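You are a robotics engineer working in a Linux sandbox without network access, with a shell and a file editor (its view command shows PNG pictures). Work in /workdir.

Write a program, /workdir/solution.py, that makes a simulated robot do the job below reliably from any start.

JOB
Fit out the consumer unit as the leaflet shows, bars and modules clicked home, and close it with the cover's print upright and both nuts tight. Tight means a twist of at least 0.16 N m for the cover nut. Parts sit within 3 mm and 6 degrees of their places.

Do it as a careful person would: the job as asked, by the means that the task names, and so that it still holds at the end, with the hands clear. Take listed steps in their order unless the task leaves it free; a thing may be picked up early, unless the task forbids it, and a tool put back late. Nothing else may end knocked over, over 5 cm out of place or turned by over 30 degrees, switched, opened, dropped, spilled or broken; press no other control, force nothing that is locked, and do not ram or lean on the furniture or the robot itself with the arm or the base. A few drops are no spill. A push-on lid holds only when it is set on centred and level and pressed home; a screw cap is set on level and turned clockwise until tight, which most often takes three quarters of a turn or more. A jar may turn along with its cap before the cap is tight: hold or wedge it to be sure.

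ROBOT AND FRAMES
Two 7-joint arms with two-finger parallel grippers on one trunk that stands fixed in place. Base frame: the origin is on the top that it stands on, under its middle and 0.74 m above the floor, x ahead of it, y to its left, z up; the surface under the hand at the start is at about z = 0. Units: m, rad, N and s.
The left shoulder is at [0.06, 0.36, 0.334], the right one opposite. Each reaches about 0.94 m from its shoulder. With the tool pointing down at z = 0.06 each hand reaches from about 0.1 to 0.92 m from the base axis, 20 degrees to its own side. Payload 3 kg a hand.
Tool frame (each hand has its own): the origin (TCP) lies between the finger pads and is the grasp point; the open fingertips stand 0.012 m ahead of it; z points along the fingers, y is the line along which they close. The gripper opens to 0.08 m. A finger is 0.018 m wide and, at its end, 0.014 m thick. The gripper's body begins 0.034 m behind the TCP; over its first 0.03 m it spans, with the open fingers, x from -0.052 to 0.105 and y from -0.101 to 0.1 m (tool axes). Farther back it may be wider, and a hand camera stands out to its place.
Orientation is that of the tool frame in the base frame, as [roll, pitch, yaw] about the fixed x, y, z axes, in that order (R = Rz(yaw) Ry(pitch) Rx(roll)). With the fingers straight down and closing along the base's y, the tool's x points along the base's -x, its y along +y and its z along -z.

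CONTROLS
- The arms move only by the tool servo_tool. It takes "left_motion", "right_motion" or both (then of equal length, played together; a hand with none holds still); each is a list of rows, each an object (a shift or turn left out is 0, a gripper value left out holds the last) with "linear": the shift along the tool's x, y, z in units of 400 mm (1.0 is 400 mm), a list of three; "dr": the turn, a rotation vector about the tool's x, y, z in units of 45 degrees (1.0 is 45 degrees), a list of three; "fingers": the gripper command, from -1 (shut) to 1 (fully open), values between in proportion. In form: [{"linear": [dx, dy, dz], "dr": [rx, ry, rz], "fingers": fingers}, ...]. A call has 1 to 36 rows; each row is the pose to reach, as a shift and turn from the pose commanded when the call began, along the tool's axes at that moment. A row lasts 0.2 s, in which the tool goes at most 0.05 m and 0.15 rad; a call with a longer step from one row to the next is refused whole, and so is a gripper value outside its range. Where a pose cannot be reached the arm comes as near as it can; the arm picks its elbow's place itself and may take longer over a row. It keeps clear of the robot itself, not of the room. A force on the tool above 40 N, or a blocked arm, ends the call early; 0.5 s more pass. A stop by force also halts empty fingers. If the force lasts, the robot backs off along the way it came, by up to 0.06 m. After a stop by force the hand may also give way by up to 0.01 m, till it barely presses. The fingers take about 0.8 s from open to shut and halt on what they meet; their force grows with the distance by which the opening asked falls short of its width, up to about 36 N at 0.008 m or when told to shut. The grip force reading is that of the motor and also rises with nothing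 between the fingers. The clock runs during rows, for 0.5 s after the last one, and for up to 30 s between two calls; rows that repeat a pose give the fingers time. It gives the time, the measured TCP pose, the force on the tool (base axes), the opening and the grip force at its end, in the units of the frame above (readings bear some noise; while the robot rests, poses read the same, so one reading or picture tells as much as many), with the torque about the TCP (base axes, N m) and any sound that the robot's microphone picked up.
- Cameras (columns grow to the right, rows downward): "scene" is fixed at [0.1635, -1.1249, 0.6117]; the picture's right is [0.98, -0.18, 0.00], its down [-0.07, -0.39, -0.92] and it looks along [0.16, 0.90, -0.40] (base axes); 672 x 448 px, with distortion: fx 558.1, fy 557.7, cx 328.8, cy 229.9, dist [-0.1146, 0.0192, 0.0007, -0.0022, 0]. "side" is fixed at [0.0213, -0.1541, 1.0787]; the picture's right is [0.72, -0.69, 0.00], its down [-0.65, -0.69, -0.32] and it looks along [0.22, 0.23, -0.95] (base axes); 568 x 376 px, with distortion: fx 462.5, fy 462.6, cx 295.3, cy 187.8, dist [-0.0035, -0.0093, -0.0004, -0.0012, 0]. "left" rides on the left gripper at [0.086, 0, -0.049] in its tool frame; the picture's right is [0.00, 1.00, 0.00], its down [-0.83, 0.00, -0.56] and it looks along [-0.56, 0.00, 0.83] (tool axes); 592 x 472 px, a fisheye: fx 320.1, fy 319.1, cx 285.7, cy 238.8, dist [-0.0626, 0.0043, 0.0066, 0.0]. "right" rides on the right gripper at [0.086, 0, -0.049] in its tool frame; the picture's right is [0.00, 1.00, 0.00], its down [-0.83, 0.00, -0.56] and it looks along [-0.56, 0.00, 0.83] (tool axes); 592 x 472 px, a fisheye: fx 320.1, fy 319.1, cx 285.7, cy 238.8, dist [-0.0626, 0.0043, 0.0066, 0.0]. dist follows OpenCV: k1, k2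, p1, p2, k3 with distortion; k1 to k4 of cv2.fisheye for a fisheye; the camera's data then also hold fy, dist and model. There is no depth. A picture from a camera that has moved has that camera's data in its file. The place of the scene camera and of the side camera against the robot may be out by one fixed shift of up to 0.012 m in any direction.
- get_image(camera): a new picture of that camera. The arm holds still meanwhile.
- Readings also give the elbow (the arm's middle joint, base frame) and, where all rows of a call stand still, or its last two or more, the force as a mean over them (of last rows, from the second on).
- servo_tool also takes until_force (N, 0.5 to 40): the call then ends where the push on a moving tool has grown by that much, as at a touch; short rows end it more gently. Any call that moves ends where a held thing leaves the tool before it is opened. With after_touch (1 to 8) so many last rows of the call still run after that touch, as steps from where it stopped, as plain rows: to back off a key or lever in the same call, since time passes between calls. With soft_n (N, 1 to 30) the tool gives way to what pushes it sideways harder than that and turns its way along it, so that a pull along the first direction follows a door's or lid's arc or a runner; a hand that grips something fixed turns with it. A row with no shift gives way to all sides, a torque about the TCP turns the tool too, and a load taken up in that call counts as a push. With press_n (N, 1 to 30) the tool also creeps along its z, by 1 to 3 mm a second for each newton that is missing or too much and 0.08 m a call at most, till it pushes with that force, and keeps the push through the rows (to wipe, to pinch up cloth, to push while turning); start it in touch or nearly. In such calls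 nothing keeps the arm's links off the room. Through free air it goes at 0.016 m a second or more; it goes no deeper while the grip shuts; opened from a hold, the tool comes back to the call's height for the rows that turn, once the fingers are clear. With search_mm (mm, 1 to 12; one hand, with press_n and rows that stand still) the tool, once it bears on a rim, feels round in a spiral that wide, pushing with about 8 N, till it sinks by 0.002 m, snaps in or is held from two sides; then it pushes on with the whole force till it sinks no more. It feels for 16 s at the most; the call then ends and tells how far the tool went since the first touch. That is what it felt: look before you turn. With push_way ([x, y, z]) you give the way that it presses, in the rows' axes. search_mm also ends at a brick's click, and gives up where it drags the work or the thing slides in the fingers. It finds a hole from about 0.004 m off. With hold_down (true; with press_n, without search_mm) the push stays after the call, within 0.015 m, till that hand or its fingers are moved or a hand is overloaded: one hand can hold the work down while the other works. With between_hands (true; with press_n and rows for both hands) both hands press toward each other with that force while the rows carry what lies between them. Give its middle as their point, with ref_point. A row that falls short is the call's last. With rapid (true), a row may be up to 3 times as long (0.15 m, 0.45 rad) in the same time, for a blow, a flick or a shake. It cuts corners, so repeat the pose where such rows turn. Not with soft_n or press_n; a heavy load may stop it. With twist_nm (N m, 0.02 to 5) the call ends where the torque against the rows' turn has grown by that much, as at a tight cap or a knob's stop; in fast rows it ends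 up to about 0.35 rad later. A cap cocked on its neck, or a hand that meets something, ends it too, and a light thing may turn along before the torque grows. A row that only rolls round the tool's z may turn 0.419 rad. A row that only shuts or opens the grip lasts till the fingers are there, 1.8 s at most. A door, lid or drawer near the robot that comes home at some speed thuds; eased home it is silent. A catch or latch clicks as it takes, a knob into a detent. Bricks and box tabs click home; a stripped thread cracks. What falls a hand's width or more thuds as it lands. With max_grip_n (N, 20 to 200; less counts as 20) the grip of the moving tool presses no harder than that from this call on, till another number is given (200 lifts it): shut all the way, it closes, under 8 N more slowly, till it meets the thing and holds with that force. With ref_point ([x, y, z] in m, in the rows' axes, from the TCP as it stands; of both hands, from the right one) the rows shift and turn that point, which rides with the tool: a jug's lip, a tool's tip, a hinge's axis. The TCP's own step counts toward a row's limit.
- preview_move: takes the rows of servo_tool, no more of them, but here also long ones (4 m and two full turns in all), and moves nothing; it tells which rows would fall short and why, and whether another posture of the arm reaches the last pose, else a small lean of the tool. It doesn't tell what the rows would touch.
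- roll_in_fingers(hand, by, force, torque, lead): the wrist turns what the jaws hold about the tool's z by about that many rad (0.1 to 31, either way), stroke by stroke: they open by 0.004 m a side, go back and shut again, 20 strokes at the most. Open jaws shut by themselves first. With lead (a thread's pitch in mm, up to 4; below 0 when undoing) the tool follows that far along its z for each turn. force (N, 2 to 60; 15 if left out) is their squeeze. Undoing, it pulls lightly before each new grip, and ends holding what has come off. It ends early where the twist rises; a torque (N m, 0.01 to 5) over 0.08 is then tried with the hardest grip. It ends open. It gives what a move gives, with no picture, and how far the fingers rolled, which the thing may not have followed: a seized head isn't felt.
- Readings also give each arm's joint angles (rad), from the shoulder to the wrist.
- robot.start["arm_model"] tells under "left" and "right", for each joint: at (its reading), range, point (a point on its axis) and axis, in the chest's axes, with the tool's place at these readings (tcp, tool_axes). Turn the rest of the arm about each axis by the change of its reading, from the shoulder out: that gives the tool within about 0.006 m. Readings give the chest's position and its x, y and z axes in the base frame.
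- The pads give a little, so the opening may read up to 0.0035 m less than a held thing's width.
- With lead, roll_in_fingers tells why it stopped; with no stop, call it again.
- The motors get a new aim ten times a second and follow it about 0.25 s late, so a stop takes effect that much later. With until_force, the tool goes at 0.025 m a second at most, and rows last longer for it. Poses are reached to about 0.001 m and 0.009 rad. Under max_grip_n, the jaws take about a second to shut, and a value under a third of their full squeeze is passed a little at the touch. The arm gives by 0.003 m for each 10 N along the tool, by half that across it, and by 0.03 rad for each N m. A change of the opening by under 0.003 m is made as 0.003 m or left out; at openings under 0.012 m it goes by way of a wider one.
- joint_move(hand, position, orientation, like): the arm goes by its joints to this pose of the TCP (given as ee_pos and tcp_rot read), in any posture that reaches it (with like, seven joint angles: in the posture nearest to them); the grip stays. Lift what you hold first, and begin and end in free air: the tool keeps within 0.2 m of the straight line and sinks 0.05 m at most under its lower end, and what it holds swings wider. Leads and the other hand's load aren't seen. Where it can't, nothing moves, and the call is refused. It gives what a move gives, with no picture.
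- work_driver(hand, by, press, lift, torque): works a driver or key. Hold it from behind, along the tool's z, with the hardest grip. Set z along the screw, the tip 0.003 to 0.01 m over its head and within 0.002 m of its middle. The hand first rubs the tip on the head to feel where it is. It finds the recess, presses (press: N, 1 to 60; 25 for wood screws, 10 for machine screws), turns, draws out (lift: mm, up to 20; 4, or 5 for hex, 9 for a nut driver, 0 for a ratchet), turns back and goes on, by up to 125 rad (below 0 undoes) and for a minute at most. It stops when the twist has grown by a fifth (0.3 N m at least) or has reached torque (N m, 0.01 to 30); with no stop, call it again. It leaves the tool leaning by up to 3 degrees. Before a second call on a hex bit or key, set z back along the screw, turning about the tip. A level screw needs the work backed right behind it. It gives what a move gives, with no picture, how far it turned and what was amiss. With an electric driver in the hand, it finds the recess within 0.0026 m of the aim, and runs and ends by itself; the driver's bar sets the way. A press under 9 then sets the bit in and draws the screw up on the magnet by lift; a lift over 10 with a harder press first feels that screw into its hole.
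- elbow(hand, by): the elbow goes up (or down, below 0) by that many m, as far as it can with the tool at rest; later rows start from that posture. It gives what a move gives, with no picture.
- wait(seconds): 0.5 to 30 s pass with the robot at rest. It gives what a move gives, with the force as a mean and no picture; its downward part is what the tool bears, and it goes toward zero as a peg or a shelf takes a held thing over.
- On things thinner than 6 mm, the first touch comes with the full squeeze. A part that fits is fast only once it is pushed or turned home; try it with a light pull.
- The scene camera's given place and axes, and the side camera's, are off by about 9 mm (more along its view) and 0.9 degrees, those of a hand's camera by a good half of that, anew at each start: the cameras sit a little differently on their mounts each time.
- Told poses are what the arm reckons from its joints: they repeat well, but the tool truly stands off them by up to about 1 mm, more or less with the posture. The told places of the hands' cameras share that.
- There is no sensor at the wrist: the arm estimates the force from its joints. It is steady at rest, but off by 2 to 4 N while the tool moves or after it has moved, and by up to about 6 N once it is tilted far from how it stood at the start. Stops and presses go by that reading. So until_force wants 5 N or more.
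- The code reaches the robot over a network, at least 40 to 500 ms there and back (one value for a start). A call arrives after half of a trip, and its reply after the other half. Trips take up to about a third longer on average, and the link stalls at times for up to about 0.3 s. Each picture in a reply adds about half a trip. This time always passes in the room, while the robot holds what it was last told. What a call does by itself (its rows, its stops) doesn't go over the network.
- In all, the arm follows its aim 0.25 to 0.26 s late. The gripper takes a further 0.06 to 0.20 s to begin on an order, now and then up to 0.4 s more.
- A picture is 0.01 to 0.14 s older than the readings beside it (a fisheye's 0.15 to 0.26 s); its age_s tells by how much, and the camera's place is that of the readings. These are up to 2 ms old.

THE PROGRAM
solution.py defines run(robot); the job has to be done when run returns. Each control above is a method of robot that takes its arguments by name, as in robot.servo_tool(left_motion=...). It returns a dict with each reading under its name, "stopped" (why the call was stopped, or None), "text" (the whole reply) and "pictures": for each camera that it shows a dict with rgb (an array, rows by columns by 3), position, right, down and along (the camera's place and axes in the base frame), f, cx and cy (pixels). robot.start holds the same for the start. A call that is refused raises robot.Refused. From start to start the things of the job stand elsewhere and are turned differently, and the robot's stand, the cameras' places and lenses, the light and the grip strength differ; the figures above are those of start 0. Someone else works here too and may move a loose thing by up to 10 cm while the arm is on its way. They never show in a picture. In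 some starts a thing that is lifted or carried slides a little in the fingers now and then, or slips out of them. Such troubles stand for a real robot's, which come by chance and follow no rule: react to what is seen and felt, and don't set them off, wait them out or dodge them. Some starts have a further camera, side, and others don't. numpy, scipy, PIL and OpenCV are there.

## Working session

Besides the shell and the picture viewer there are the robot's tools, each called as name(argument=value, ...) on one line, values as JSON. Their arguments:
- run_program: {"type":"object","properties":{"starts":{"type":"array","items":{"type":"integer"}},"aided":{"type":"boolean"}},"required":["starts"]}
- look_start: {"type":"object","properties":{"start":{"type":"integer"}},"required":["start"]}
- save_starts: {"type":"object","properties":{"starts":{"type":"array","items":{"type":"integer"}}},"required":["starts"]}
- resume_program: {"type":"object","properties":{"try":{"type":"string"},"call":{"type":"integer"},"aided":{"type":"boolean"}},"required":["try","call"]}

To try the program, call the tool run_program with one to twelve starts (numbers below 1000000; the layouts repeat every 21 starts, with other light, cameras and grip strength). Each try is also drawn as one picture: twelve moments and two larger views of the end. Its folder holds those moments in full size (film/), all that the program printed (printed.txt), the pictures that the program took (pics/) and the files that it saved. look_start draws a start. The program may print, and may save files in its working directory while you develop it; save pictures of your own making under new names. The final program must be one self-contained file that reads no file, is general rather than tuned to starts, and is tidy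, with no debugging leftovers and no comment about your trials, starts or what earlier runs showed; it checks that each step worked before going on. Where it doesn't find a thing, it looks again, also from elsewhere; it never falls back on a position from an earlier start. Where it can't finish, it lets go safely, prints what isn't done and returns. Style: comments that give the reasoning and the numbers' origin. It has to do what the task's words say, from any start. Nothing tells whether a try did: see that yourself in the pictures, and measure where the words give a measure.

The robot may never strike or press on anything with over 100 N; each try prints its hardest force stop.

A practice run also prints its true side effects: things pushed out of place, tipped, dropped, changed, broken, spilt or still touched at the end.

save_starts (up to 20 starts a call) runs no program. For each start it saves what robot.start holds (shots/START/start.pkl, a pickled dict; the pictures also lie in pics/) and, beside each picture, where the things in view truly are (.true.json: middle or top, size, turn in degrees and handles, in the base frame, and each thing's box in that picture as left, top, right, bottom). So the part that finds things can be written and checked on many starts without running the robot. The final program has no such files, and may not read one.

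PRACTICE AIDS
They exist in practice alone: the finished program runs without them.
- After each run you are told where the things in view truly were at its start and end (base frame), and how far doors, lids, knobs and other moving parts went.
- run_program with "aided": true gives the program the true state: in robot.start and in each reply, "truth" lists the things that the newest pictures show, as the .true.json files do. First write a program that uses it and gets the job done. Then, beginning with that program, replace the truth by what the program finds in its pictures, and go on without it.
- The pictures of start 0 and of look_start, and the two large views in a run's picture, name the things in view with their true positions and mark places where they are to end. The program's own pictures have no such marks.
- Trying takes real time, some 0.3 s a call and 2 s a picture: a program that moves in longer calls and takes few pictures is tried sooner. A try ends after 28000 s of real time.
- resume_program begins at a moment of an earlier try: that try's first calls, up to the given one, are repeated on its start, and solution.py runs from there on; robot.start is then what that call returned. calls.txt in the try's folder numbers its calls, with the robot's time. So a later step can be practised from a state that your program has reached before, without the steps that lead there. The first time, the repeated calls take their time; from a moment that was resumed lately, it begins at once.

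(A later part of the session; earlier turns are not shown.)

```bash
cd /workdir && cat src/f_arm.py src/g_cell.py
```

```text
# ---------------------------------------------------------------- moving an arm

PARKED = np.array([-1.4, -0.3, 0.0, 1.9, 0.0, 1.54, 0.0])  # high up and swung out to its own side
SELF_GAP = 0.027  # the robot itself refuses to come nearer than about 25 mm to its own body
ROOM_GAP = 0.012
WORLD = np.eye(4)


class Arm:
    def __init__(self, cell, side):
        self.cell, self.side, self.chain = cell, side, Chain(cell.robot.start, side)
        self.mount, self.white = np.eye(4), np.full(3, 150.0)
        self.load = self.held = self.width = None  # the thing in the fingers, its pose in the tool frame, their opening
        self.failures = []  # tool poses at which a grasp did not work
        self.note(cell.robot.start)
        self.aim = self.tool

    def note(self, reply):
        self.q = np.array(reply[self.side + '_joint angles'])
        self.tool = pose(reply[self.side + '_ee_pos'], Rotation.from_euler('xyz', reply[self.side + '_tcp_rot']).as_matrix())
        self.force = np.array(reply[self.side + '_ft_force'])
        self.torque = np.array(reply[self.side + '_ft_torque'])
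        self.opening = reply[self.side + '_gripper_width']

    @property
    def other(self):
        return next(arm for arm in self.cell.arms if arm is not self)

    def look(self):
        """A picture at rest; the fisheye's pictures are up to 0.26 s old, so the arm first waits."""
        self.cell.call('wait', seconds=0.5)
        picture = self.cell.listen(self.cell.robot.get_image(camera=self.side))['pictures'][self.side]
        return View(picture, self.tool, self.opening, self.mount, self.white)

    # ----- planning

    def burden(self):
        fingers = balls(finger_balls(self.opening))
        return fingers if self.load is None else np.r_[fingers, self.load.shape.wire(self.held)]

    def spare(self, q, extra, low=False, beside=None):
        """How much room each posture leaves beyond what it needs; `low` lets the hand go down among the things."""
        body = self.chain.body(q, extra)
        if beside is None:
            beside = PARKED if self.other.load is None else self.other.q
        neighbour = np.concatenate(self.other.chain.body(np.array([beside]), balls(finger_balls(OPEN))), axis=1)
        moving = np.concatenate(body[1:4] if low else body[1:], axis=1)
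        return np.minimum.reduce([self.chain.own_gap(body) - SELF_GAP, 0.2 * (self.chain.slack(q) - 0.04),
                                  ball_gap(np.concatenate(body[1:], axis=1), neighbour) - SELF_GAP,
                                  box_gap(moving, self.cell.keep_out()) - ROOM_GAP])

    def ranked(self, T, extra, low=False):
        """The clear postures for a pose with their costs, best first: arm in one plane, room to spare."""
        q = self.chain.postures(T)
        if not len(q):
            return []
        spare = self.spare(q, extra, low)
        cost = 8 * (np.abs(q[:, 2]) + np.abs(q[:, 4])) + 3 * np.abs(q[:, 6]) + 800 * np.clip(0.02 - spare, 0, 1)
        cost += 15 * (np.abs(q[:, 4]) > np.pi / 2)  # a wrist turned over takes a wide swing to turn back
        return [(cost[i], q[i]) for i in np.argsort(cost) if spare[i] > 0]

    def clear_along(self, q, poses, opening):
        """For each of some low poses in turn, whether the arm gets there from q with room to spare."""
        for T in poses:
            q = self.chain.follow(self.chain.follow(q, T), T)
            yield self.spare(q[None], balls(finger_balls(opening)), low=True)[0] > 0

    def route(self, goal):
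        """Postures up to `goal` between which the joints can move straight, by trees grown from both ends."""
        def spare(q):
            return self.spare(q, self.burden(), beside=self.other.q)

        least = min(0, spare(np.array([self.q, goal])).min()) - 0.001

        def joined(a, b):
            line = np.linspace(a, b, int(np.abs(a - b).max() / 0.03) + 2)
            return spare(line[::6]).min() > least and spare(line).min() > least

        def length(path):
            return np.linalg.norm(np.diff(path, axis=0) * [2, 2, 2, 2, 1, 1, 0.5], axis=1).sum()

        if joined(self.q, goal):
            return [goal]
        dice, trees = np.random.default_rng(0), ([[self.q]], [[goal]])
        for scatter in np.linspace(0.15, 1.0, 12):
            vias = self.q + (goal - self.q) * dice.random((150, 1)) + dice.normal(size=(150, 7)) * scatter
            vias = vias[spare(vias) > 0.005]
            for via in sorted(vias, key=lambda q: length([self.q, q, goal]))[:20]:
                links = [next((path + [via] for path in sorted(tree, key=lambda p: length(p + [via]))[:4]
                               if joined(path[-1], via)), None) for tree in trees]
                if all(links):
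                    return links[0][1:] + links[1][-2::-1]
                for tree, link in zip(trees, links):
                    tree += [link] if link else []
        raise NoWay(f'the {self.side} arm has no clear way')

    # ----- moving

    def travel(self, goal):
        """Through free air to a posture. Legs that bow much, or that the robot refuses, are cut in two."""
        ahead = self.route(goal)
        while ahead:
            q = ahead[0]
            line = np.array([self.chain.tool(p)[:3, 3] for p in np.linspace(self.q, q, 9)])
            bow = np.linalg.norm(line - np.linspace(line[0], line[-1], 9), axis=1).max()
            if bow < 0.12 and line[:, 2].min() > line[[0, -1], 2].min() - 0.03 and self.swing(q):
                ahead.pop(0)
            elif np.abs(q - self.q).max() > 0.15:
                ahead.insert(0, (self.q + q) / 2)
            else:
                raise NoWay(f'the {self.side} arm refuses to go on')

    def swing(self, q):
        T = self.chain.tool(q)
        try:
            self.cell.call('joint_move', hand=self.side, position=T[:3, 3].tolist(), like=q.tolist(),
                           orientation=Rotation.from_matrix(T[:3, :3]).as_euler('xyz').tolist())
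        except Trouble:
            return False
        self.aim = T
        self.check_arrival(0.008)
        return True

    def check_arrival(self, within):
        miss = untwist(inv(self.aim) @ self.tool)
        if self.cell.stopped or np.linalg.norm(miss[:3]) > within or np.linalg.norm(miss[3:]) > 0.05:
            self.aim = self.tool
            raise Trouble(self.cell.stopped or f'the {self.side} hand did not get where it was sent')

    def travel_to(self, T):
        options = self.ranked(T, self.burden())
        if not options:
            raise Trouble(f'the {self.side} arm cannot reach a pose')
        self.travel(min(options, key=lambda o: o[0] + 3 * np.abs(o[1] - self.q).sum())[1])

    def park(self):
        if np.abs(self.q - PARKED).max() > 0.15:
            self.travel(PARKED)

    def take_over(self):
        """Only one arm works at a time; the other is parked well out of its way."""
        self.other.park()

    def row(self, T, opening=None):
        change = untwist(inv(self.aim) @ T)
        row = {'linear': (change[:3] / 0.4).tolist(), 'dr': (change[3:] / (45 * DEG)).tolist()}
        return row if opening is None else {**row, 'fingers': float(np.clip(opening / 0.04 - 1, -1, 1))}

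    def reaches(self, poses):
        reply = self.cell.robot.preview_move(**{self.side + '_motion': [self.row(T) for T in poses]})
        return 'fall short' not in self.cell.listen(reply)['text']

    def play(self, poses, opening=None, **options):
        """One row for each pose, in calls of 36. Returns why the robot stopped on the way, or None."""
        for first in range(0, len(poses), 36):
            part = poses[first:first + 36]
            self.cell.call('servo_tool', **{self.side + '_motion': [self.row(T, opening) for T in part]}, **options)
            self.aim = self.tool if self.cell.stopped else part[-1]
            if self.cell.stopped:
                break
        return self.cell.stopped

    def go(self, T, step=0.02, turn_step=0.1, **options):
        """Straight to a pose, at most `step` a row."""
        change = untwist(inv(self.aim) @ T)
        count = int(max(np.linalg.norm(change[:3]) / step, np.linalg.norm(change[3:]) / turn_step)) + 1
        return self.play([self.aim @ twist(change * i / count) for i in range(1, count + 1)], **options)

    def move(self, T, **options):
        """As go, where nothing should be in the way."""
        self.go(T, **options)
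        self.check_arrival(0.003)

    def grip(self, opening):
        """The jolt of a touch can stop the call and halt the fingers; then they are told again."""
        for _ in range(3):
            if not self.go(self.aim, opening=opening):
                break

    def has_failed_at(self, T):
        return any(np.abs(untwist(inv(P) @ T) / ([0.012] * 3 + [0.15] * 3)).max() < 1 for P in self.failures)


# ---------------------------------------------------------------- the work place

# How many times a thing that lies on each of the FACES must be turned over before it can be fitted. The jaws cannot
# span a bar or the comb lengthwise, so from their side these go by way of standing on end; the comb is taken from there.
TURNINGS = {**dict.fromkeys(MODULES + ['inlet', 'nut'], (0, 1, 1, 1, 1, 2)), **dict.fromkeys(BARS, (0, 1, 1, 2, 2, 2)),
            'comb': (0, 0, 0, 1, 1, 1), 'cover': (0, 9, 9, 9, 9, 9)}


def face_of(shape, T):
    """Which of the FACES a shape at T lies on, flat on the table or in the comb's holder; None if it leans or lies higher."""
    face = (FACES[:, 2] @ T[2, :3]).argmax()
    level = FACES[face, 2] @ T[2, :3] > np.cos(5 * DEG)
    return face if level and apply(T, shape.centre)[2] - np.abs(FACES[face, 2]) @ shape.size / 2 < 6.5 * MM else None


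class Thing:
    def __init__(self, kind, T):
        self.kind, self.shape, self.T = kind, SHAPES[kind], T
        self.seated, self.tries = kind == 'holder', 0

    @property
    def fallen(self):
        """The cover can be taken by its handles wherever it lies."""
        face = face_of(self.shape, self.T)
        return not self.seated and self.kind != 'cover' and (face is None or TURNINGS[self.kind][face] > 0)


class Cell:
    """The robot and what it knows of the things before it."""

    def __init__(self, robot):
        self.robot, self.stopped = robot, None
        self.clicks = 0  # how many catches hold: each snaps as it takes and pops as it lets go
        self.arms = self.left, self.right = Arm(self, 'left'), Arm(self, 'right')
        self.unit, self.table, self.things, self.last_seen = None, None, [], []

    def call(self, control, **arguments):
        try:
            reply = getattr(self.robot, control)(**arguments)
        except self.robot.Refused as refusal:
            raise Trouble(f'{control} was refused: {refusal}')
        for arm in self.arms:
            arm.note(reply)
        self.stopped = reply['stopped']
        return self.listen(reply)

    def listen(self, reply):
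        sounds = str(reply.get('heard'))
        self.clicks += sounds.count('snap') - sounds.count('pop')
        return reply

    def clipped(self):
        """The seated things that should have clicked."""
        return [t for t in self.things if t.seated and t.kind in MODULES + BARS]

    def lose(self, thing):
        self.things.remove(thing)
        self.last_seen.append(thing.T[:2, 3])

    def loose(self, kind=None):
        return [t for t in self.things if not t.seated and kind in (None, t.kind)]

    def note_table(self):
        """The table is convex, so it lies under everything between the things and the arms that stand on it."""
        feet = [shape.wire(T)[:, :2] for shape, T in self.scene()] + [arm.chain.shoulder[None, :2] for arm in self.arms]
        self.table = cv2.convexHull(np.concatenate(feet).astype(np.float32))

    def furniture(self):
        """Table, wall, the mast between the arms, the leaflet's stand, which leans back behind the unit, and the
        corners beyond the table's ends, where the room's posts stand. The unit is within 0.1 m of the middle."""
        fixed = [solid(WORLD, -300, 900, -900, 900, -100, 0), solid(WORLD, 750, 900, -900, 900, 0, 1500),
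                 solid(WORLD, -200, 85, -55, 55, 0, 150), solid(WORLD, -400, 20, -45, 45, 0, 1500)]
        y, doubt = (0, 110) if self.unit is None else (self.unit[1, 3], 0)
        return fixed + [solid(pose((0.53, y, 0), turn(1, 34 * DEG)), 0, 200, -220 - doubt, 220 + doubt, -30, 345),
                        solid(pose((0, y, 0)), 590, 900, -1200, doubt - 610, 0, 1500),
                        solid(pose((0, y, 0)), 590, 900, 610 - doubt, 1200, 0, 1500)]

    def keep_out(self):
        """What a travelling arm stays clear of: the furniture, the loose things' height, the unit with its cover."""
        solids = self.furniture() + [solid(WORLD, -300, 900, -900, 900, -100, 75)]
        return solids if self.unit is None else solids + [solid(self.unit, -150, 150, -95, 95, 0, 102)]

    def scene(self, without=None):
        """What the pictures should show, as (shape, pose)."""
        things = [(t.shape, t.T) for t in self.things if t is not without]
        return things if self.unit is None or without == 'unit' else things + [(SHAPES['unit'], self.unit)]

    def backdrop(self):
        """The scene, and as hidden what has no model: the leaflet, the mast and the arms' bases."""
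        bases = [block('hidden', *arm.chain.shoulder[:2] / MM - (20, 0), 105, 105, 0, 330, True) for arm in self.arms]
        return self.scene() + [(Shape(bases), WORLD)] + [(Shape([block('hidden', 0, 0, *half[:2] / MM, -half[2] / MM, half[2] / MM)]), T)
                                                         for T, half in self.furniture()[1:5]]

    def solids(self, without=None):
        return self.furniture() + [s for shape, T in self.scene(without) for s in shape.solids(T)]
```

```bash
cd /workdir && cat src/j_handle.py src/k_seat.py
```

```text
# ---------------------------------------------------------------- taking, carrying and putting down

TOUCH = 8  # N: twice the error of the force reading while the arm moves


def sight(arm, thing):
    """Measure a thing on the table afresh from where the arm stands, and see that its neighbours are still there."""
    cell, view = arm.cell, arm.look()
    for other in [t for t in cell.things if not t.seated and np.linalg.norm(t.T[:2, 3] - thing.T[:2, 3]) < 0.13]:
        scene = cell.scene(without=other)
        edges = Edges(view, other.shape, other.T, scene)
        if other is thing or (len(edges.points) > 40 and edges.support(other.T[None], 3)[0] < 0.3):
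            T, support = refine([view], other.shape, other.T, scene, span=6)
            debug(f'sight {other.kind} {support:.2f}', inv(other.T) @ T)
            if support > (0.5 if other is thing else 0.3):
                other.T = T if other is thing else other.T
            else:
                cell.lose(other)
                raise Trouble(f'the {other.kind} is no longer in its place')


def check_load(arm):
    if arm.opening < arm.width - 4 * MM:
        raise Trouble(f'the {arm.load.kind} has slipped out of the fingers')


def pick(choice, thing):
    """False if it turns out that the hand cannot get there that way. A grasp that fails is not tried again."""
    arm, grasp, planned = choice.arm, choice.grasp, thing.T @ choice.grasp.G
    arm.take_over()
    try:
        arm.travel(choice.posture)
    except NoWay:
        arm.failures.append(planned)
        return False
    if arm.opening < 0.055:
        arm.grip(0.06)
    sight(arm, thing)
    T, way = thing.T @ grasp.G, (choice.above - planned)[:3, 3]
    above, near = moved(T, way), moved(T, way / way[2] * 0.04)
    arm.failures.append(T)
    if hand_gap([T, near], grasp.opening, arm.cell.solids(without=thing)).min() < 0.0005 or not arm.reaches([above, near, T]):
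        return False
    arm.move(above, opening=grasp.opening)
    arm.move(near, step=0.015)
    touched = arm.go(T, step=0.005, until_force=TOUCH)
    blocked = touched and np.linalg.norm((arm.tool - T)[:3, 3]) > 2.5 * MM
    if not blocked:
        if touched:
            arm.go(raised(arm.aim, 0.7 * MM))
        arm.grip(SHUT)
    if blocked or not -4 * MM < arm.opening - grasp.width < 2.5 * MM:
        arm.grip(grasp.opening)
        arm.go(above)
        arm.cell.lose(thing)
        raise Trouble(f'the fingers did not close on the {thing.kind} as they should')
    arm.failures.pop()
    # The jaws centre and align the thing; along the pads it stays where it was, however far off the hand has stopped.
    arm.load, arm.held, arm.width = thing, moved(grasp.held, (inv(arm.tool) @ T)[:3, 3] * [1, 0, 1]), arm.opening
    arm.move(above, step=0.015)
    check_load(arm)
    return True


def locate_unit(cell, view):
    """The unit as this camera sees it now, so that the camera's and the arm's own errors cancel."""
    fixed = cell.clipped()
    shape = Shape(np.concatenate([SHAPES['unit'].rows] + [t.shape.shifted((inv(cell.unit) @ t.T)[:3, 3]) for t in fixed]))
    others = [(t.shape, t.T) for t in cell.things if t not in fixed]
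    unit, support = fit([view], shape, cell.unit, others, [0.0015] * 3 + [0.004] * 3, (4, 3, 2, 1.5))
    debug(f'unit {support:.2f}', inv(cell.unit) @ unit)
    return unit if support > 0.6 else cell.unit


def observe(arm):
    """From one picture: how the load sits in the fingers, and where the unit is."""
    cell, thing, view = arm.cell, arm.load, arm.look()
    check_load(arm)
    others, T = cell.scene(without=thing), arm.tool @ arm.held
    # Flat pads leave a thing free only to slide between them and to turn about their common axis.
    slid = scan([view], thing.shape, T, others, grid(x=np.arange(-9, 9.1, 1.5), z=np.arange(-6, 12.1, 1.5), pitch=range(-16, 17, 4)), 3, arm.tool)
    slid, slid_support = fit([view], thing.shape, T, others, (0.001, 0.0005, 0.0015, 0.005, 0.03, 0.005), (4, 3, 2, 1.5), arm.tool, slid)
    T, support = fit([view], thing.shape, T, others, (0.0004, 0.0003, 0.0004, 0.003, 0.005, 0.003), (3, 2, 1.5), arm.tool)
    debug(f'held {thing.kind} {support:.2f}', inv(arm.tool) @ T @ inv(arm.held))
    debug(f'slid {thing.kind} {slid_support:.2f}', inv(arm.tool) @ slid @ inv(arm.held))
    if slid_support > support + 0.15:
        T, support = slid, slid_support
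    if support < 0.45:
        raise Trouble(f'the {thing.kind} does not sit in the fingers as it should')
    arm.held, thing.T = inv(arm.tool) @ T, T
    return locate_unit(cell, view)


def carry(arm, goals):
    """Bring the load above the one of some equal goals that suits the arm, and return that."""
    way = delivery(arm, arm.load, arm.held, arm.width, goals, margin=-0.002)
    if way is None:
        raise Trouble(f'the {arm.side} arm cannot bring the {arm.load.kind} there in this grasp')
    arm.travel(way[1])
    check_load(arm)
    return way[3]


def let_go(arm, opening):
    """Take the weight off, open, and rise till the hand is above everything."""
    arm.go(arm.tool)
    arm.load.T = arm.tool @ arm.held
    arm.grip(opening)
    arm.load = None
    withdraw(arm)


def withdraw(arm):
    """Straight up until the hand and its load are above everything."""
    T, q = arm.aim, arm.q
    for _ in range(12):
        if box_gap(arm.chain.body(q[None], arm.burden())[-1], arm.cell.keep_out()[-2:])[0] > ROOM_GAP + 0.003:
            break
        T = raised(T, 0.015)
        q = arm.chain.follow(q, T)
    if T is not arm.aim:
        arm.go(T, step=0.015)


def put_down(arm, spot):
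    thing = arm.load
    carry(arm, [spot])
    T = spot @ inv(arm.held)
    arm.move(raised(T, 0.03), step=0.015)
    arm.go(raised(T, -0.003), step=0.003, until_force=TOUCH - 2)
    check_load(arm)
    let_go(arm, arm.width + 12 * MM)
    thing.T, thing.tries = spot, 0


def free_spots(arm, thing, grasp, rest, away=None):
    """Up to twelve clear places, best first, where an arm can set a thing down in a resting pose; not near `away`."""
    cell = arm.cell
    solids, plain, outline = cell.solids(without=thing), grasps(thing.kind)[0], thing.shape.wire(rest)[::3]
    spots = []
    for x, y in itertools.product(np.arange(0.15, 0.5, 0.025), np.arange(-0.5, 0.5, 0.025)):
        inside = cv2.pointPolygonTest(cell.table, (float(x), float(y)), True)
        near = [s for s in solids if np.linalg.norm(s[0][:2, 3] - (x, y)) < np.linalg.norm(s[1]) + 0.2]
        if inside < min(np.linalg.norm(outline[:, :2], axis=1).max(), 0.08) or box_gap(balls([(x / MM, y / MM, 10, 18)]), near[1:]) < 0:
            continue
        if away is not None and np.linalg.norm(away.T[:2, 3] - (x, y)) < 0.15:
            continue
        poses = np.array([flat(x, y, yaw_of(cell.unit) + yaw) for yaw in np.arange(-180, 180, 30) * DEG])
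        room = box_gap(carry_balls(poses[:, :3, :3], poses[:, :3, 3], outline), near[1:])
        poses = poses @ rest
        fits = (room > 0.014) & (hand_gap(poses @ inv(grasp.held), grasp.width + 12 * MM, near[1:]) > 0.003)
        if rest[2, 2] > 0.9:
            fits &= hand_gap(poses @ plain.G, plain.opening, near) > 0.002
        from_bases = min([np.hypot(x, y)] + [np.linalg.norm(arm.chain.shoulder[:2] - (x, y)) for arm in cell.arms])
        # Best are roomy places away from the mast and the arms' bases that need a short trip and little turning.
        spots += [(min(r, 0.05) + 0.3 * min(from_bases, 0.28) - 0.03 * np.linalg.norm(thing.T[:2, 3] - (x, y))
                   - 0.008 * np.linalg.norm(untwist(inv(thing.T) @ T)[3:]), T) for r, T in zip(room[fits], poses[fits])]
    usable = (T for _, T in sorted(spots, key=lambda s: -s[0])[:400] if delivery(arm, thing, grasp.held, grasp.width + 7 * MM, [T], margin=0.001))
    return list(itertools.islice(usable, 12))


def onward(cell, thing, spots, goal, limit=np.inf):
    """Of some places for a thing, the one from which it best goes on to its goal, or at least can be taken at less cost than `limit`."""
    for target, most in ((goal, 22), (goal, 35), (goal, 65), (None, min(50, limit))):
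        for T in spots:
            if choose(cell, thing, T, target, limit=most):
                return T
    return None


def set_aside(arm, goal):
    """Put down whatever the hand holds, the right way up if it can."""
    cell, thing = arm.cell, arm.load
    grasp = Grasp(0, inv(arm.held), arm.width, arm.width)
    homes = [T for t in cell.things if t.kind == 'holder' and thing.kind == 'comb' for T in twins('comb', t.T)]
    home = delivery(arm, thing, arm.held, arm.width, homes)
    if home:
        return put_down(arm, home[3])
    for left, rest in resting_poses(thing.kind):
        spots = free_spots(arm, thing, grasp, rest)
        if spots:
            best = None if left else onward(cell, thing, spots, goal)
            return put_down(arm, spots[0] if best is None else best)
    raise Trouble(f'there is no room to put the {thing.kind} down')


def stand_up(cell, thing, goal):
    """Bring a fallen thing one turning nearer to standing. False if no hand can."""
    for choice, left, rest in itertools.islice(turnings(cell, thing, thing.T), 10):
        spots = free_spots(choice.arm, thing, choice.grasp, rest)
        if left:
            spot = next((T for T in spots[::3] if next(turnings(cell, thing, T, most=left - 1), None)), None)
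        else:
            spot = onward(cell, thing, spots, goal)
        if spot is not None:
            debug(f'turn {thing.kind} {choice.arm.side} cost {choice.cost:.0f} left {left} w {choice.grasp.width:.3f} {_fmt(thing.T @ choice.grasp.G)} -> {_fmt(spot @ choice.grasp.G)}')
            if pick(choice, thing):
                put_down(choice.arm, spot)
                cell.lose(thing)  # only a new look tells that it stands, and which way round
            return True
    return False


def tow(cell, bar, goal):
    for arm, G, (_, posture, above), path in itertools.islice(glide_plans(cell, bar, goal), 0, 24, 3):
        arm.take_over()
        arm.travel(posture)
        sight(arm, bar)
        tools, above = bar.T @ inv(path[0]) @ path @ G, bar.T @ inv(path[0]) @ above
        debug(f'tow {arm.side} {_fmt(tools[0])} -> {_fmt(tools[-1])}')
        if not arm.reaches([above, *tools]):
            continue
        way = (above - tools[0])[:3, 3] / (above - tools[0])[2, 3]
        arm.move(above, opening=SHUT)
        arm.move(moved(tools[0], 0.012 * way), step=0.015)
        arm.move(raised(tools[0], 0.004), step=0.004)
        arm.go(raised(tools[0], -0.004), step=0.001, until_force=TOUCH - 2)
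        # One more millimetre adds about 4 N, so that the fingertips stay on through the arm's small errors.
        sink = arm.tool[2, 3] - tools[0][2, 3] - MM
        arm.play([raised(T, sink) for T in tools], until_force=25)
        bar.T = flat(*(arm.tool @ inv(G))[:2, 3], yaw_of(arm.tool @ inv(G)))
        withdraw(arm)
        return
    raise Trouble(f'no hand can get at the {bar.kind} bar')


def shift(cell, thing, goal):
    """Stand a thing in a better place; if no hand can get at it, a neighbour that is in the way. False if neither works."""
    def in_the_way(other):
        cell.things.remove(other)
        way = next(turnings(cell, thing, thing.T), None) if thing.fallen else choose(cell, thing, thing.T)
        cell.things.append(other)
        return way

    near = [t for t in cell.loose() if t is not thing and not t.fallen and t.kind != 'comb'
            and np.linalg.norm(t.T[:2, 3] - thing.T[:2, 3]) < 0.13 + t.shape.radius / 2]
    for mover in itertools.chain([] if thing.fallen else [thing], filter(in_the_way, near)):
        choice = choose(cell, mover, mover.T)
        if choice and mover is thing:
            spot = onward(cell, thing, free_spots(choice.arm, thing, choice.grasp, resting_poses(thing.kind)[0][1]), goal, choice.cost - 10)
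        else:
            spot = choice and next(iter(free_spots(choice.arm, mover, choice.grasp, resting_poses(mover.kind)[0][1], thing)), None)
        if spot is not None:
            debug(f'shift {mover.kind} {choice.arm.side} cost {choice.cost:.0f} {_fmt(mover.T @ choice.grasp.G)} {_fmt(spot)}')
            if pick(choice, mover):
                put_down(choice.arm, spot)
            return True
    return False


def fetch(cell, kind, goals):
    """Take a thing of this kind so that it can go to its goal. First all that has fallen is stood up, from the top
    down; and if no thing can be taken so, one is moved to a better place."""
    goal = goals[kind]
    for _ in range(14):
        if cell.last_seen or not cell.loose(kind):
            find_again(cell)
        fallen = sorted((t for t in cell.things if t.fallen), key=lambda t: -apply(t.T, t.shape.centre)[2])
        if any(stand_up(cell, t, goals[t.kind]) for t in fallen):
            continue
        things = cell.loose(kind)
        if not things:
            raise Trouble(f'no loose {kind} is to be seen')
        choices = [(None if t.fallen else choose(cell, t, t.T, goal, 65), t) for t in things]
        choice, thing = min(choices, key=lambda c: c[0].cost if c[0] else np.inf)
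        if choice:
            debug(f'choice {choice.arm.side} cost {choice.cost:.0f} q {choice.posture.round(1)} {_fmt(thing.T @ choice.grasp.G)}')
            if pick(choice, thing):
                return choice.arm
        elif kind in BARS and face_of(thing.shape, thing.T) == 0:
            tow(cell, thing, goal)
        elif not any(shift(cell, t, goal) for t in things):
            break
    for arm in cell.arms:
        arm.failures.clear()  # with nothing else left, they get another chance
    raise Trouble(f'no hand can get at the {kind}')


# ---------------------------------------------------------------- setting parts in

def at(x, y, z):
    return pose(np.array([x, y, z]) * MM)


def press(arm, wanted):
    """Push down from a touch until one more catch holds, or `wanted` in all. False if 30 N are not enough.

    The arm gives 3 to 5 mm for each 10 N and stops by itself at 40 N.
    """
    arm.go(arm.tool)  # a neighbour that was pushed out of its catch snaps back now, and must not be counted
    idle, wanted = arm.force, min(wanted, arm.cell.clicks + 1)
    for _ in range(14):
        # A pressing arm also bends sideways; its aim follows, or friction would take up the push.
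        push = arm.force - idle
        step = -2 * MM if push[2] < 20 else -1.2 * MM
        if arm.cell.clicks >= wanted or push[2] > 30 or arm.go(moved(arm.aim, np.r_[0.15 * MM * push[:2], step]), step=0.003):
            break
    return arm.cell.clicks >= wanted


def fingertips_on(arm, T):
    """Set the open fingertips down on something at the tool pose T in the unit. Returns that pose as it was seen."""
    cell, opening = arm.cell, 0.06
    ways = [(access(arm, cell.unit @ P, opening, cell.solids(), np.zeros((1, 4)), -0.002, True), P) for P in (T, T @ flat(0, 0, np.pi))]
    if not any(way for way, _ in ways):
        raise NoWay(f'the {arm.side} hand cannot get there')
    way, T = min((w for w in ways if w[0]), key=lambda w: w[0][0])
    arm.take_over()
    arm.grip(opening)
    arm.travel(way[1])
    T = locate_unit(cell, arm.look()) @ T
    arm.move(raised(T, 0.025), step=0.015)
    arm.go(raised(T, -0.004), step=0.002, until_force=TOUCH - 2)
    return T


def press_again(cell):
    """While a catch is open, press one part after another, the newest first: modules on their shoulders, bars on top."""
    wanted = len(cell.clipped())
    for thing in sorted(cell.clipped(), key=lambda t: (t.kind in BARS, t.T[1, 3])):
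        top, yaw = (22, 90 * DEG) if thing.kind in BARS else (SHOULDER, 0)
        for arm in cell.arms[::-1] if cell.clicks < wanted else ():
            with contextlib.suppress(NoWay):
                fingertips_on(arm, inv(cell.unit) @ thing.T @ pose((0, 0, (top + 12) * MM), downward(yaw)))
                press(arm, wanted)
                withdraw(arm)
                break
    if cell.clicks < wanted:
        print('All parts have been pressed again, but one click is still missing.')
    cell.clicks = wanted


def line_up(arm, place, entry, lead=np.eye(4)):
    """Bring the load to 5 mm above its guides, which start `entry` above its place. Returns that place as seen from there."""
    cell = arm.cell
    place = inv(cell.unit) @ carry(arm, twins(arm.load.kind, cell.unit @ place))
    T = observe(arm) @ lead @ place @ inv(arm.held)
    if not arm.reaches([raised(T, entry + 0.02), raised(T, -0.008)]):
        raise Trouble(f'the {arm.side} arm cannot get down to the place of the {arm.load.kind}')
    arm.move(pose((*T[:2, 3], arm.aim[2, 3]), T[:3, :3]))
    arm.move(raised(T, entry + 0.025), step=0.015)
    arm.move(raised(T, entry + 0.005), step=0.005, until_force=TOUCH + 4)
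    return observe(arm) @ place


def home_in(arm, goal, height, points):
    """Bring some points of the load `height` above where they are at its goal, to within 0.3 mm sideways.

    The joints stick, so the tool stops up to 1 mm beside its aim, but much alike each time it comes down from above.
    Returns the goal to aim at.
    """
    aim = goal
    for _ in range(6):
        arm.move(raised(aim, height + 0.006) @ inv(arm.held), step=0.005)
        arm.move(raised(aim, height) @ inv(arm.held), step=0.002)
        reached = raised(arm.tool @ arm.held, -height)
        debug('home', inv(goal) @ reached)
        if np.abs(apply(reached, points) - apply(goal, points))[:, :2].max() < 0.3 * MM:
            break
        aim = aim @ twist(0.7 * untwist(inv(reached) @ goal))
    return aim


def feel_down(arm, goal, entry, sunk, tries):
    """Lower the load to within `sunk` of its goal. If it lands on a rim, try again beside that, by `tries` in mm."""
    for dx, dy in tries:
        T = moved(goal, arm.cell.unit[:3, :3] @ (dx * MM, dy * MM, 0)) @ inv(arm.held)
        arm.move(raised(T, entry + 0.002), step=0.004)
        arm.go(raised(T, -0.001), step=0.002, until_force=TOUCH - 2)
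        check_load(arm)
        debug(f'touch {dx} {dy}', inv(goal) @ arm.tool @ arm.held)
        if arm.tool[2, 3] - T[2, 3] < sunk:
            return
        arm.move(pose((*arm.aim[:2, 3], T[2, 3] + entry + 0.002), T[:3, :3]), step=0.004)
    raise Trouble(f'the {arm.load.kind} does not go in')


ROUND = [(0, 0), (0, 0.8), (0, -0.8), (1.2, 0), (-1.2, 0), (1.2, 1.2), (-1.2, -1.2), (1.2, -1.2), (-1.2, 1.2)]


def click_home(arm, goal, place):
    thing = arm.load
    clicked = press(arm, len(arm.cell.clipped()) + 1)
    debug(f'pressed {clicked}', inv(goal) @ arm.tool @ arm.held)
    if not clicked:
        raise Trouble(f'the {thing.kind} does not click')
    let_go(arm, arm.width + RELEASE + MM)
    thing.T, thing.seated = arm.cell.unit @ place, True


def fit_bar(arm, place):
    goal = line_up(arm, place, 0.003)
    feel_down(arm, goal, 0.003, 0.0025, ROUND)
    click_home(arm, goal, place)


def fit_module(arm, place):
    """Down beside the row, then along the rail to its place; the catch takes within about 1.5 mm of that.

    If it has not clicked before, the module goes on till the tool lags behind its aim, at its neighbour.
    """
    goal, left = line_up(arm, place, 0.0055, at(4, 0, 0)), -arm.cell.unit[:3, 0]
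    feel_down(arm, goal, 0.0055, 0.004, [(2.5, dy) for dy in (0, 0.8, -0.8, 1.6, -1.6)])
    arm.go(raised(arm.tool, 0.7 * MM))
    for _ in range(10):
        gap, lag = np.array([goal - arm.tool @ arm.held, arm.aim - arm.tool])[:, :3, 3] @ left / MM
        if gap < (-2 if arm.load.tries else 0.2) or lag > 1.5:
            break
        arm.go(moved(arm.aim, max(gap - lag - 0.8, 0.5) * MM * left), step=0.0007)
    debug(f'beside lag {lag:.1f}', inv(goal) @ arm.tool @ arm.held)
    click_home(arm, goal, place)


def placed(arm, thing, place):
    """Whether a picture shows a thing in its place, to within 2 mm."""
    cell, view = arm.cell, arm.look()
    thing.T = cell.unit @ place
    goal = locate_unit(cell, view) @ place
    T, support = fit([view], thing.shape, goal, cell.scene(without=thing), [0.002] * 3 + [0.02] * 3, (4, 3, 2, 1.5))
    debug(f'placed {support:.2f}', inv(goal) @ T)
    return support > 0.7 and np.linalg.norm((T - goal)[:3, 3]) < 2 * MM


def confirm(arm, thing, place):
    thing.seated = placed(arm, thing, place)
    if not thing.seated:
        arm.cell.lose(thing)
        raise Trouble(f'the {thing.kind} is not down in its place')


def fit_inlet(arm, place):
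    """An inlet slides down over the wall by its own weight; nothing clicks."""
    thing, goal = arm.load, line_up(arm, place, 0.024)
    feel_down(arm, goal, 0.024, 0.012, ROUND)
    let_go(arm, arm.width + 8 * MM)
    confirm(arm, thing, place)
```

```bash
cd /workdir && cat src/l_close.py src/y_run.py dev/hook.py dev/m2.py dev/mk.sh dev/final.py dev/sum.sh dev/t51.py
```

```text
# ---------------------------------------------------------------- comb, cover and nuts

COMB_SEAT = at(0, SLOT_Y, RAIL_SEAT + SHOULDER - TOOTH)
TIGHT = 0.16  # N m, from the job


def dip_comb(arm, hover):
    """A finger does not fit between the comb and the modules' noses, so the comb cannot be held till it is in.
    Held aslant, its far tooth reaches 6 mm into its slot. That guides the other teeth as the comb drops."""
    cell = arm.cell
    hover = inv(cell.unit) @ carry(arm, twins('comb', cell.unit @ hover))
    above = arm.aim
    arm.move(moved(above, -0.095 * cell.unit[:3, 1]))  # grey on grey does not show, so it is measured over the wood
    observe(arm)
    arm.move(above)
    arm.move(raised(cell.unit @ hover @ inv(arm.held), 0.012), step=0.015)
    unit = locate_unit(cell, arm.look())
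    end = np.sign(inv(arm.held)[0, 3])
    far = at(-54 * end, 0, 0)
    # Swinging down about the slot's rim draws the tooth's tip 0.5 mm outward.
    goal = unit @ hover @ at(0.5 * end + (0, 1.3, -1.3)[arm.load.tries % 3], 0, 0) @ far @ pose(R=turn(1, -end * DIP * DEG)) @ inv(far)
    tips = apply(inv(unit) @ goal @ inv(arm.held), [(-0.009, 0, 0.012), (0.009, 0, 0.012)])[:, 2].min()
    T = home_in(arm, raised(goal, (RAIL_SEAT + NOSE + 1) * MM - tips), 0.009, far[None, :3, 3]) @ inv(arm.held)
    lever = np.cross((T @ arm.held @ far - T)[:3, 3], UP)

    def borne():
        """The upward push on the far tooth, from the force and, less exactly, from the torque."""
        return 0.7 * arm.force[2] + 0.3 * arm.torque @ lever / (lever @ lever)

    def beside(*offset):
        return moved(T, unit[:3, :3] @ offset * MM)

    # The tooth has 0.85 mm of play. Weaving from side to side, it also finds its slot from twice as far.
    weave = [(0, 7), (0, 5.5), (0, 4.5), (1, 4.2), (1.8, 4), (0.6, 3.7), (-0.6, 3.4), (-1.8, 3), (-0.6, 2.6), (0, 2), (0, 1), (0, 0)]
    idle = borne()
    blocked = arm.play([beside(0, y, z) for y, z in weave], until_force=TOUCH + 4)
    # On top of a module the tooth bears about 3.5 N, at which the comb turns in the fingers. Then it is slid about.
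    for x, y in () if blocked else ((1.8, 0), (-1.8, 0), (0, 1.5), (0, -1.5), (3.3, 0), (-3.3, 0), (0, 0)):
        check_load(arm)
        debug(f'comb borne {borne() - idle:.1f} {arm.force} {arm.torque}', inv(T) @ arm.tool)
        if borne() - idle < 1.7:
            return
        arm.go(beside(x, y, 0), step=0.001)
    raise Trouble('the comb does not find its slots')


def fit_comb(arm, hover):
    cell, comb = arm.cell, arm.load
    dip_comb(arm, hover)
    let_go(arm, 0.013)
    comb.T = cell.unit @ COMB_SEAT
    T = fingertips_on(arm, COMB_SEAT @ pose((0, 0.003, 0.033), downward(90 * DEG)))
    debug('touch', inv(T) @ arm.tool)
    if arm.tool[2, 3] > T[2, 3] + 2 * MM:
        arm.go(arm.aim, press_n=12, search_mm=3)
        debug('searched', inv(T) @ arm.tool)
    comb.seated = abs(arm.tool[2, 3] - T[2, 3]) < 2 * MM
    arm.go(arm.tool)
    withdraw(arm)
    if not comb.seated:
        cell.lose(comb)
        raise Trouble('the comb is not down in its slots')


def fit_cover(arm, place):
    """The window leaves 0.7 mm round the modules' noses, the holes 1 mm round the studs."""
    cover, goal = arm.load, line_up(arm, place, 0.016)
    goal = home_in(arm, goal, 0.015, [(side * STUD_X * MM, 0, COVER_TOP * MM) for side in (-1, 1)])
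    feel_down(arm, goal, 0.013, 0.003, ROUND[:1])
    let_go(arm, 0.024)
    confirm(arm, cover, place)


def twist_home(arm):
    """A stroke with the hardest grip. Returns the greatest twist that the nut bore, as a mean of three readings.

    The jaws ride over the knurl's twelve corners at 0.3 to 0.4 N m; the stroke ends before that, or spans one corner.
    """
    start = arm.aim
    arm.move(start @ flat(0, 0, -0.75), turn_step=0.3)
    idle, twists, most = arm.torque[2], [0, 0], 0
    arm.grip(SHUT)
    for angle in np.linspace(-0.7, 0, 18):
        arm.go(start @ flat(0, 0, angle), turn_step=0.05)
        twists.append(arm.torque[2] - max(idle, 0))
        most = max(most, np.mean(twists[-3:]))
        if most > 1.7 * TIGHT:
            break
    arm.go(arm.tool)
    arm.grip(0.03)
    debug(f'twist {idle:.2f} {arm.torque[2]:.2f} {np.round(twists[2:], 2)}')
    return most


def fit_nut(arm, place):
    """The stud's top 3.5 mm lead the nut in; its thread then takes about six turns of 1 mm."""
    cell, nut = arm.cell, arm.load
    goal = line_up(arm, place, 0.014)
    feel_down(arm, home_in(arm, raised(goal, 0.006), 0.006, np.zeros((1, 3))), 0.004, 0.0018, ROUND)
    # The fingers sweep all round the stud, so their tips stay 2.5 mm above the modules' levers.
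    hub = moved(goal, (RAIL_SEAT + LEVER + 2.5 + 12) * MM * UP - place[2, 3] * UP)[:3, 3]
    arm.load, nut.T, rolled = None, cell.unit @ place, 0
    for _ in range(20):
        stroke = cell.call('roll_in_fingers', hand=arm.side, by=6.3, lead=1, torque=0.08).get('fingers rolled', 0)
        if arm.opening < 0.015:
            break
        debug(f'rolled {stroke} {_fmt(arm.tool)} {arm.opening}')
        rolled, arm.aim = rolled + stroke, arm.tool
        arm.move(pose(hub, downward(yaw_of(arm.tool))))
        # The twist reads within 0.04 N m.
        if (stroke < 6 or rolled > 7 * 6.3) and twist_home(arm) > TIGHT + 0.04:
            withdraw(arm)
            return confirm(arm, nut, place)
        if rolled > 12 * 6.3:
            break
    cell.lose(nut)
    arm.grip(0.03)
    raise Trouble('the nut does not get tight')


# ---------------------------------------------------------------- the job

STEPS = ([('neutral', fit_bar, at(-POCKET_X, POCKET_Y, POCKET_SEAT)), ('earth', fit_bar, at(POCKET_X, POCKET_Y, POCKET_SEAT))]
         + [('inlet', fit_inlet, at(side * NOTCH_X, WALL_Y, NOTCH_SEAT)) for side in (-1, 1)]
         + [(colour, fit_module, at(x, 0, RAIL_SEAT)) for colour, x in ROW]
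         + [('comb', fit_comb, raised(COMB_SEAT, 0.021)), ('cover', fit_cover, at(0, 0, WALL_TOP))]
         + [('nut', fit_nut, at(side * STUD_X, 0, WALL_TOP + COVER_TOP)) for side in (1, -1)])


def recover(cell):
    """After a trouble: note what has slipped away, and get the hands up."""
    for arm in cell.arms:
        cell.call('wait', seconds=0.5)
        arm.aim = arm.tool
        if arm.load is not None and arm.opening < arm.width - 4 * MM:
            arm.load.T = arm.tool
            cell.lose(arm.load)
            arm.load = None
        withdraw(arm)


def do_step(cell, index):
    """One step, with new attempts as long as there is hope. What has twice failed to go in is put down and taken afresh."""
    kind, method, place = STEPS[index]
    goals = {kind: cell.unit @ place for kind, _, place in STEPS + STEPS[:index:-1] + [STEPS[index]]}
    for _ in range(10):
        try:
            arm = next((arm for arm in cell.arms if arm.load is not None), None)
            if arm and (arm.load.kind != kind or arm.load.tries % (3 if kind == 'comb' else 2) == 0):
                set_aside(arm, goals[arm.load.kind])
                arm = None
            if not arm:
                press_again(cell)
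            arm = arm or fetch(cell, kind, goals)
            try:
                return method(arm, place)
            finally:
                if arm.load is not None:
                    arm.load.tries += 1
        except Trouble as trouble:
            print(f'{kind}: {trouble}')
            recover(cell)
    raise Trouble(f'the {kind} could not be fitted')


def clear_hands(cell):
    """Put down what a hand still holds, on the table if there is room or else gently where it is, and park both."""
    for arm in cell.arms:
        with contextlib.suppress(Trouble):
            recover(cell)
            if arm.load is not None:
                with contextlib.suppress(Trouble):
                    set_aside(arm, None)
            if arm.load is not None:
                arm.go(raised(arm.aim, -arm.aim[2, 3]), step=0.005, until_force=TOUCH)
                let_go(arm, arm.width + 12 * MM)
    for arm in cell.arms:
        with contextlib.suppress(Trouble):
            arm.park()


def run(robot):
    cell, done = Cell(robot), 0
    try:
        survey(cell)
        while done < len(STEPS):
            do_step(cell, done)
            done += 1
        print('The consumer unit is fitted out and closed, and both nuts are tight.')
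    except Trouble as trouble:
        print(f'Stopped: {trouble}. Not fitted:', ', '.join(kind for kind, *_ in STEPS[done:]))
    finally:
        clear_hands(cell)


# ================================================================ development aids
import pickle, time, base64, zlib
np.set_printoptions(precision=4, suppress=True, linewidth=200)
_LOG = open('log.txt', 'w'); _print = print
def print(*a, **k): _print(*a, **k, file=_LOG, flush=True)
_N = {'call': 0, 'view': 0, 'clock': 0}
_look, _call = Arm.look, Cell.call
def _fmt(T): return f'{(T[:3,3]*1000).round(1)} yaw {yaw_of(T)/DEG:.1f} tilt {np.arccos(min(1,abs(T[2,2])))/DEG:.1f}'
def debug(text, T=None): print('   '+text, '' if T is None else ' '.join(f'{v:.1f}' if i<3 else f'{v:.0f}' for i,v in enumerate(untwist(T)*1000)))
def call(self, control, **a):
    try: r = _call(self, control, **a)
    except Trouble as t: print('   !!', str(t)[:260]); raise
    _N['call'] += 1; _N['clock'] = r['clock']
    side = a.get('hand') or ('left' if 'left_motion' in a else 'right' if 'right_motion' in a else None)
    if side and ((VERBOSE and (control != 'joint_move' or VERBOSE > 1) and (VERBOSE > 1 or abs(getattr(self, side).force).max() > 5)) or r['stopped'] or r.get('heard')):
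        arm = getattr(self, side)
        st = r['stopped'] or ''; st = 'touch' if 'changed by as much' in st else st.split('): ')[-1][:70]
        print(f"   [{r['clock']:.0f}] {control[:5]} {side[0]}", *(arm.tool[:3,3]*1000).round(1), 'F', *arm.force.round().astype(int), f'w{arm.opening*1000:.1f}', r.get('heard') or '', st)
    return r
def look(self):
    self.cell.call('wait', seconds=0.5)
    r = self.cell.listen(self.cell.robot.get_image(camera=self.side)); p = r['pictures'][self.side]
    v = View(p, self.tool, self.opening, self.mount, self.white); v.n = _N['view']; _N['view'] += 1
    q = {k: x for k, x in p.items() if k != 'rgb'}
    cv2.imwrite(f'v{v.n:03d}.png', p['rgb'][..., ::-1])
    c = self.cell
    pickle.dump(dict(pic=q, tool=self.tool, opening=self.opening, mount=self.mount, white=self.white, side=self.side, unit=c.unit, q=self.q, truth=r.get('truth'),
                     things=[(t.kind, t.T, t.seated) for t in c.things], load=self.load and (self.load.kind, self.held)), open(f'v{v.n:03d}.pkl', 'wb'))
    if VERBOSE: print(f'   v{v.n}', end='')
    return v
Arm.look, Cell.call = look, call
VERBOSE = False
class Counted:
    def __init__(self, robot): self._r = robot; self.start = robot.start; self.Refused = robot.Refused; self.n = 0
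    def __getattr__(self, k):
        f = getattr(self._r, k)
        def g(**a):
            r = f(**a); self.n += 1
            return r
        return g
def checkpoint(cell, name):
    st = dict(n=cell.robot.n, clicks=cell.clicks, unit=cell.unit, table=cell.table, things=[{k: v for k, v in vars(t).items() if k != 'shape'} for t in cell.things], view=_N['view'],
              start={k: v for k, v in cell.robot.start.items() if k not in ('pictures', 'truth', 'text')},
              arms={a.side: dict({k: v for k, v in vars(a).items() if k not in ('cell', 'chain', 'load')}, load=None if a.load is None else cell.things.index(a.load)) for a in cell.arms})
    pickle.dump(st, open(f'ck_{name}.pkl', 'wb')); print(f'== checkpoint {name} after call {cell.robot.n} clock {_N["clock"]:.0f} cpu {time.process_time():.0f}')
def begin(robot):
    robot = Counted(robot)
    if not STATE: return Cell(robot)
    st = pickle.loads(zlib.decompress(base64.b64decode(STATE))); robot.start = st['start']; robot.n = st['n']; _N['view'] = st['view']
    cell = Cell(robot); cell.unit, cell.table = st['unit'], st['table']
    for d in st['things']:
        t = Thing(d['kind'], d['T']); vars(t).update(d); cell.things.append(t)
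    cell.clicks = st.get('clicks', len(cell.clipped()))
    for a in cell.arms:
        vars(a).update(st['arms'][a.side]); a.load = None if a.load is None else cell.things[a.load]
    return cell
STATE = ''
FIRST, LAST = 0, 99
def run(robot):
    global VERBOSE
    cell = begin(robot)
    try:
        if not STATE:
            survey(cell); checkpoint(cell, 'survey')
        elif not any(t.kind == 'holder' for t in cell.things):
            cell.things += [Thing('holder', t.T) for t in cell.things if t.kind == 'comb']
        VERBOSE = True
        for i, step in list(enumerate(STEPS))[sum(t.seated and t.kind != 'holder' for t in cell.things):LAST]:
            print('STEP', i, step[0])
            do_step(cell, i)
            checkpoint(cell, i)
        _print('done')
    except Trouble as t:
        _print('gave up', t)
    clear_hands(cell)
#!/bin/bash
# mk.sh main.py [checkpoint.pkl]
cd /workdir; cat src/[a-y]_*.py dev/hook.py "$1" > solution.py
if [ -n "$2" ]; then python3 -c "
import sys,base64,zlib,pickle
b=open('$2','rb').read(); print('resume at call',pickle.loads(b)['n'],file=sys.stderr); print('STATE =',repr(base64.b64encode(zlib.compress(b)).decode()))" >> solution.py; fi
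python3 -m py_compile solution.py
"""Builds the final solution.py: the sources without the development's debug lines."""
import glob, re, ast, subprocess
head = open('/workdir/src/_head.txt').read()
text = head + ''.join(open(f).read() for f in sorted(glob.glob('/workdir/src/[a-y]_*.py')))
text = ''.join(l for l in text.splitlines(True) if not re.match(r'\s*debug\(', l))
assert 'debug' not in text and '_fmt' not in text
ast.parse(text)
open('/workdir/solution.py', 'w').write(text)
print(len(text.splitlines()), 'lines; longest', max(map(len, text.splitlines())))
#!/bin/bash
for d in /workdir/runs/$1_*; do echo "== $(basename $d) snaps $(grep -o snap $d/log.txt | wc -l) pops $(grep -o pop $d/log.txt | wc -l)"
grep -n -e '^[a-zA-Z]' -e '^   twist' -e 'passed its' -e searched -e 'comb borne' -e '  turn ' -e 'blocked' $d/log.txt | grep -v -e STEP | sed 's/; the commanded pose.*//; s/stopped in row . //; s/the force on the tool passed its//; s/(the readings.*//' | cut -c1-${2:-150}; done
exec(open("dev/rv.py").read())
run='runs/036_start5'; v=RV(run,89); d=v.d; v2=RV(run,90)
c=fake_cell(d['unit']); c.things=[Thing(k,T) for k,T,s in d['things']]
for t,(k,T,s) in zip(c.things,d['things']): t.seated=s
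a=c.right; a.q=d['q']; c.left.q=PARKED; nut=c.loose('nut')[0]; a.load,a.held,a.width=nut,v2.d['load'][1],0.019; a.opening=0.019
way=delivery(a,nut,a.held,a.width,twins('nut',c.unit@STEPS[18][2]),margin=-0.002)
path=[a.q]+a.route(way[1]); 
for p,q in zip(path,path[1:]):
    print('leg',p,q)
    for x in np.linspace(p,q,7):
        b=a.chain.body(x[None],a.burden()); T=a.chain.tool(x)
        print('  ',(T[:3,3]*1000).round(),round(yaw_of(T)/DEG),round(np.arccos(-T[2,2])/DEG),[round(box_gap(k,[c.furniture()[4]])[0]*1000) for k in b[2:]])
ims=[]
for r,n in (('runs/036_start5',89),('runs/036_start5',17),('runs/036_start6',17),('runs/036_start6',6)):
    v=RV(r,n); c=fake_cell(v.d['unit']); T,h=c.furniture()[4]
    im=v.rgb[...,::-1].astype(np.uint8).copy()
    for s in np.linspace(-1,1,40):
        for P in ((-1,s,-1),(-1,s,1),(-1,1,s),(-1,-1,s)):
            u=v.project(apply(T,np.array(P)*h)); cv2.circle(im,tuple(u.astype(int)),2,(255,0,255),-1)
    ims.append(im)
cv2.imwrite('view/a.png',np.vstack([np.hstack(ims[:2]),np.hstack(ims[2:])]))
```

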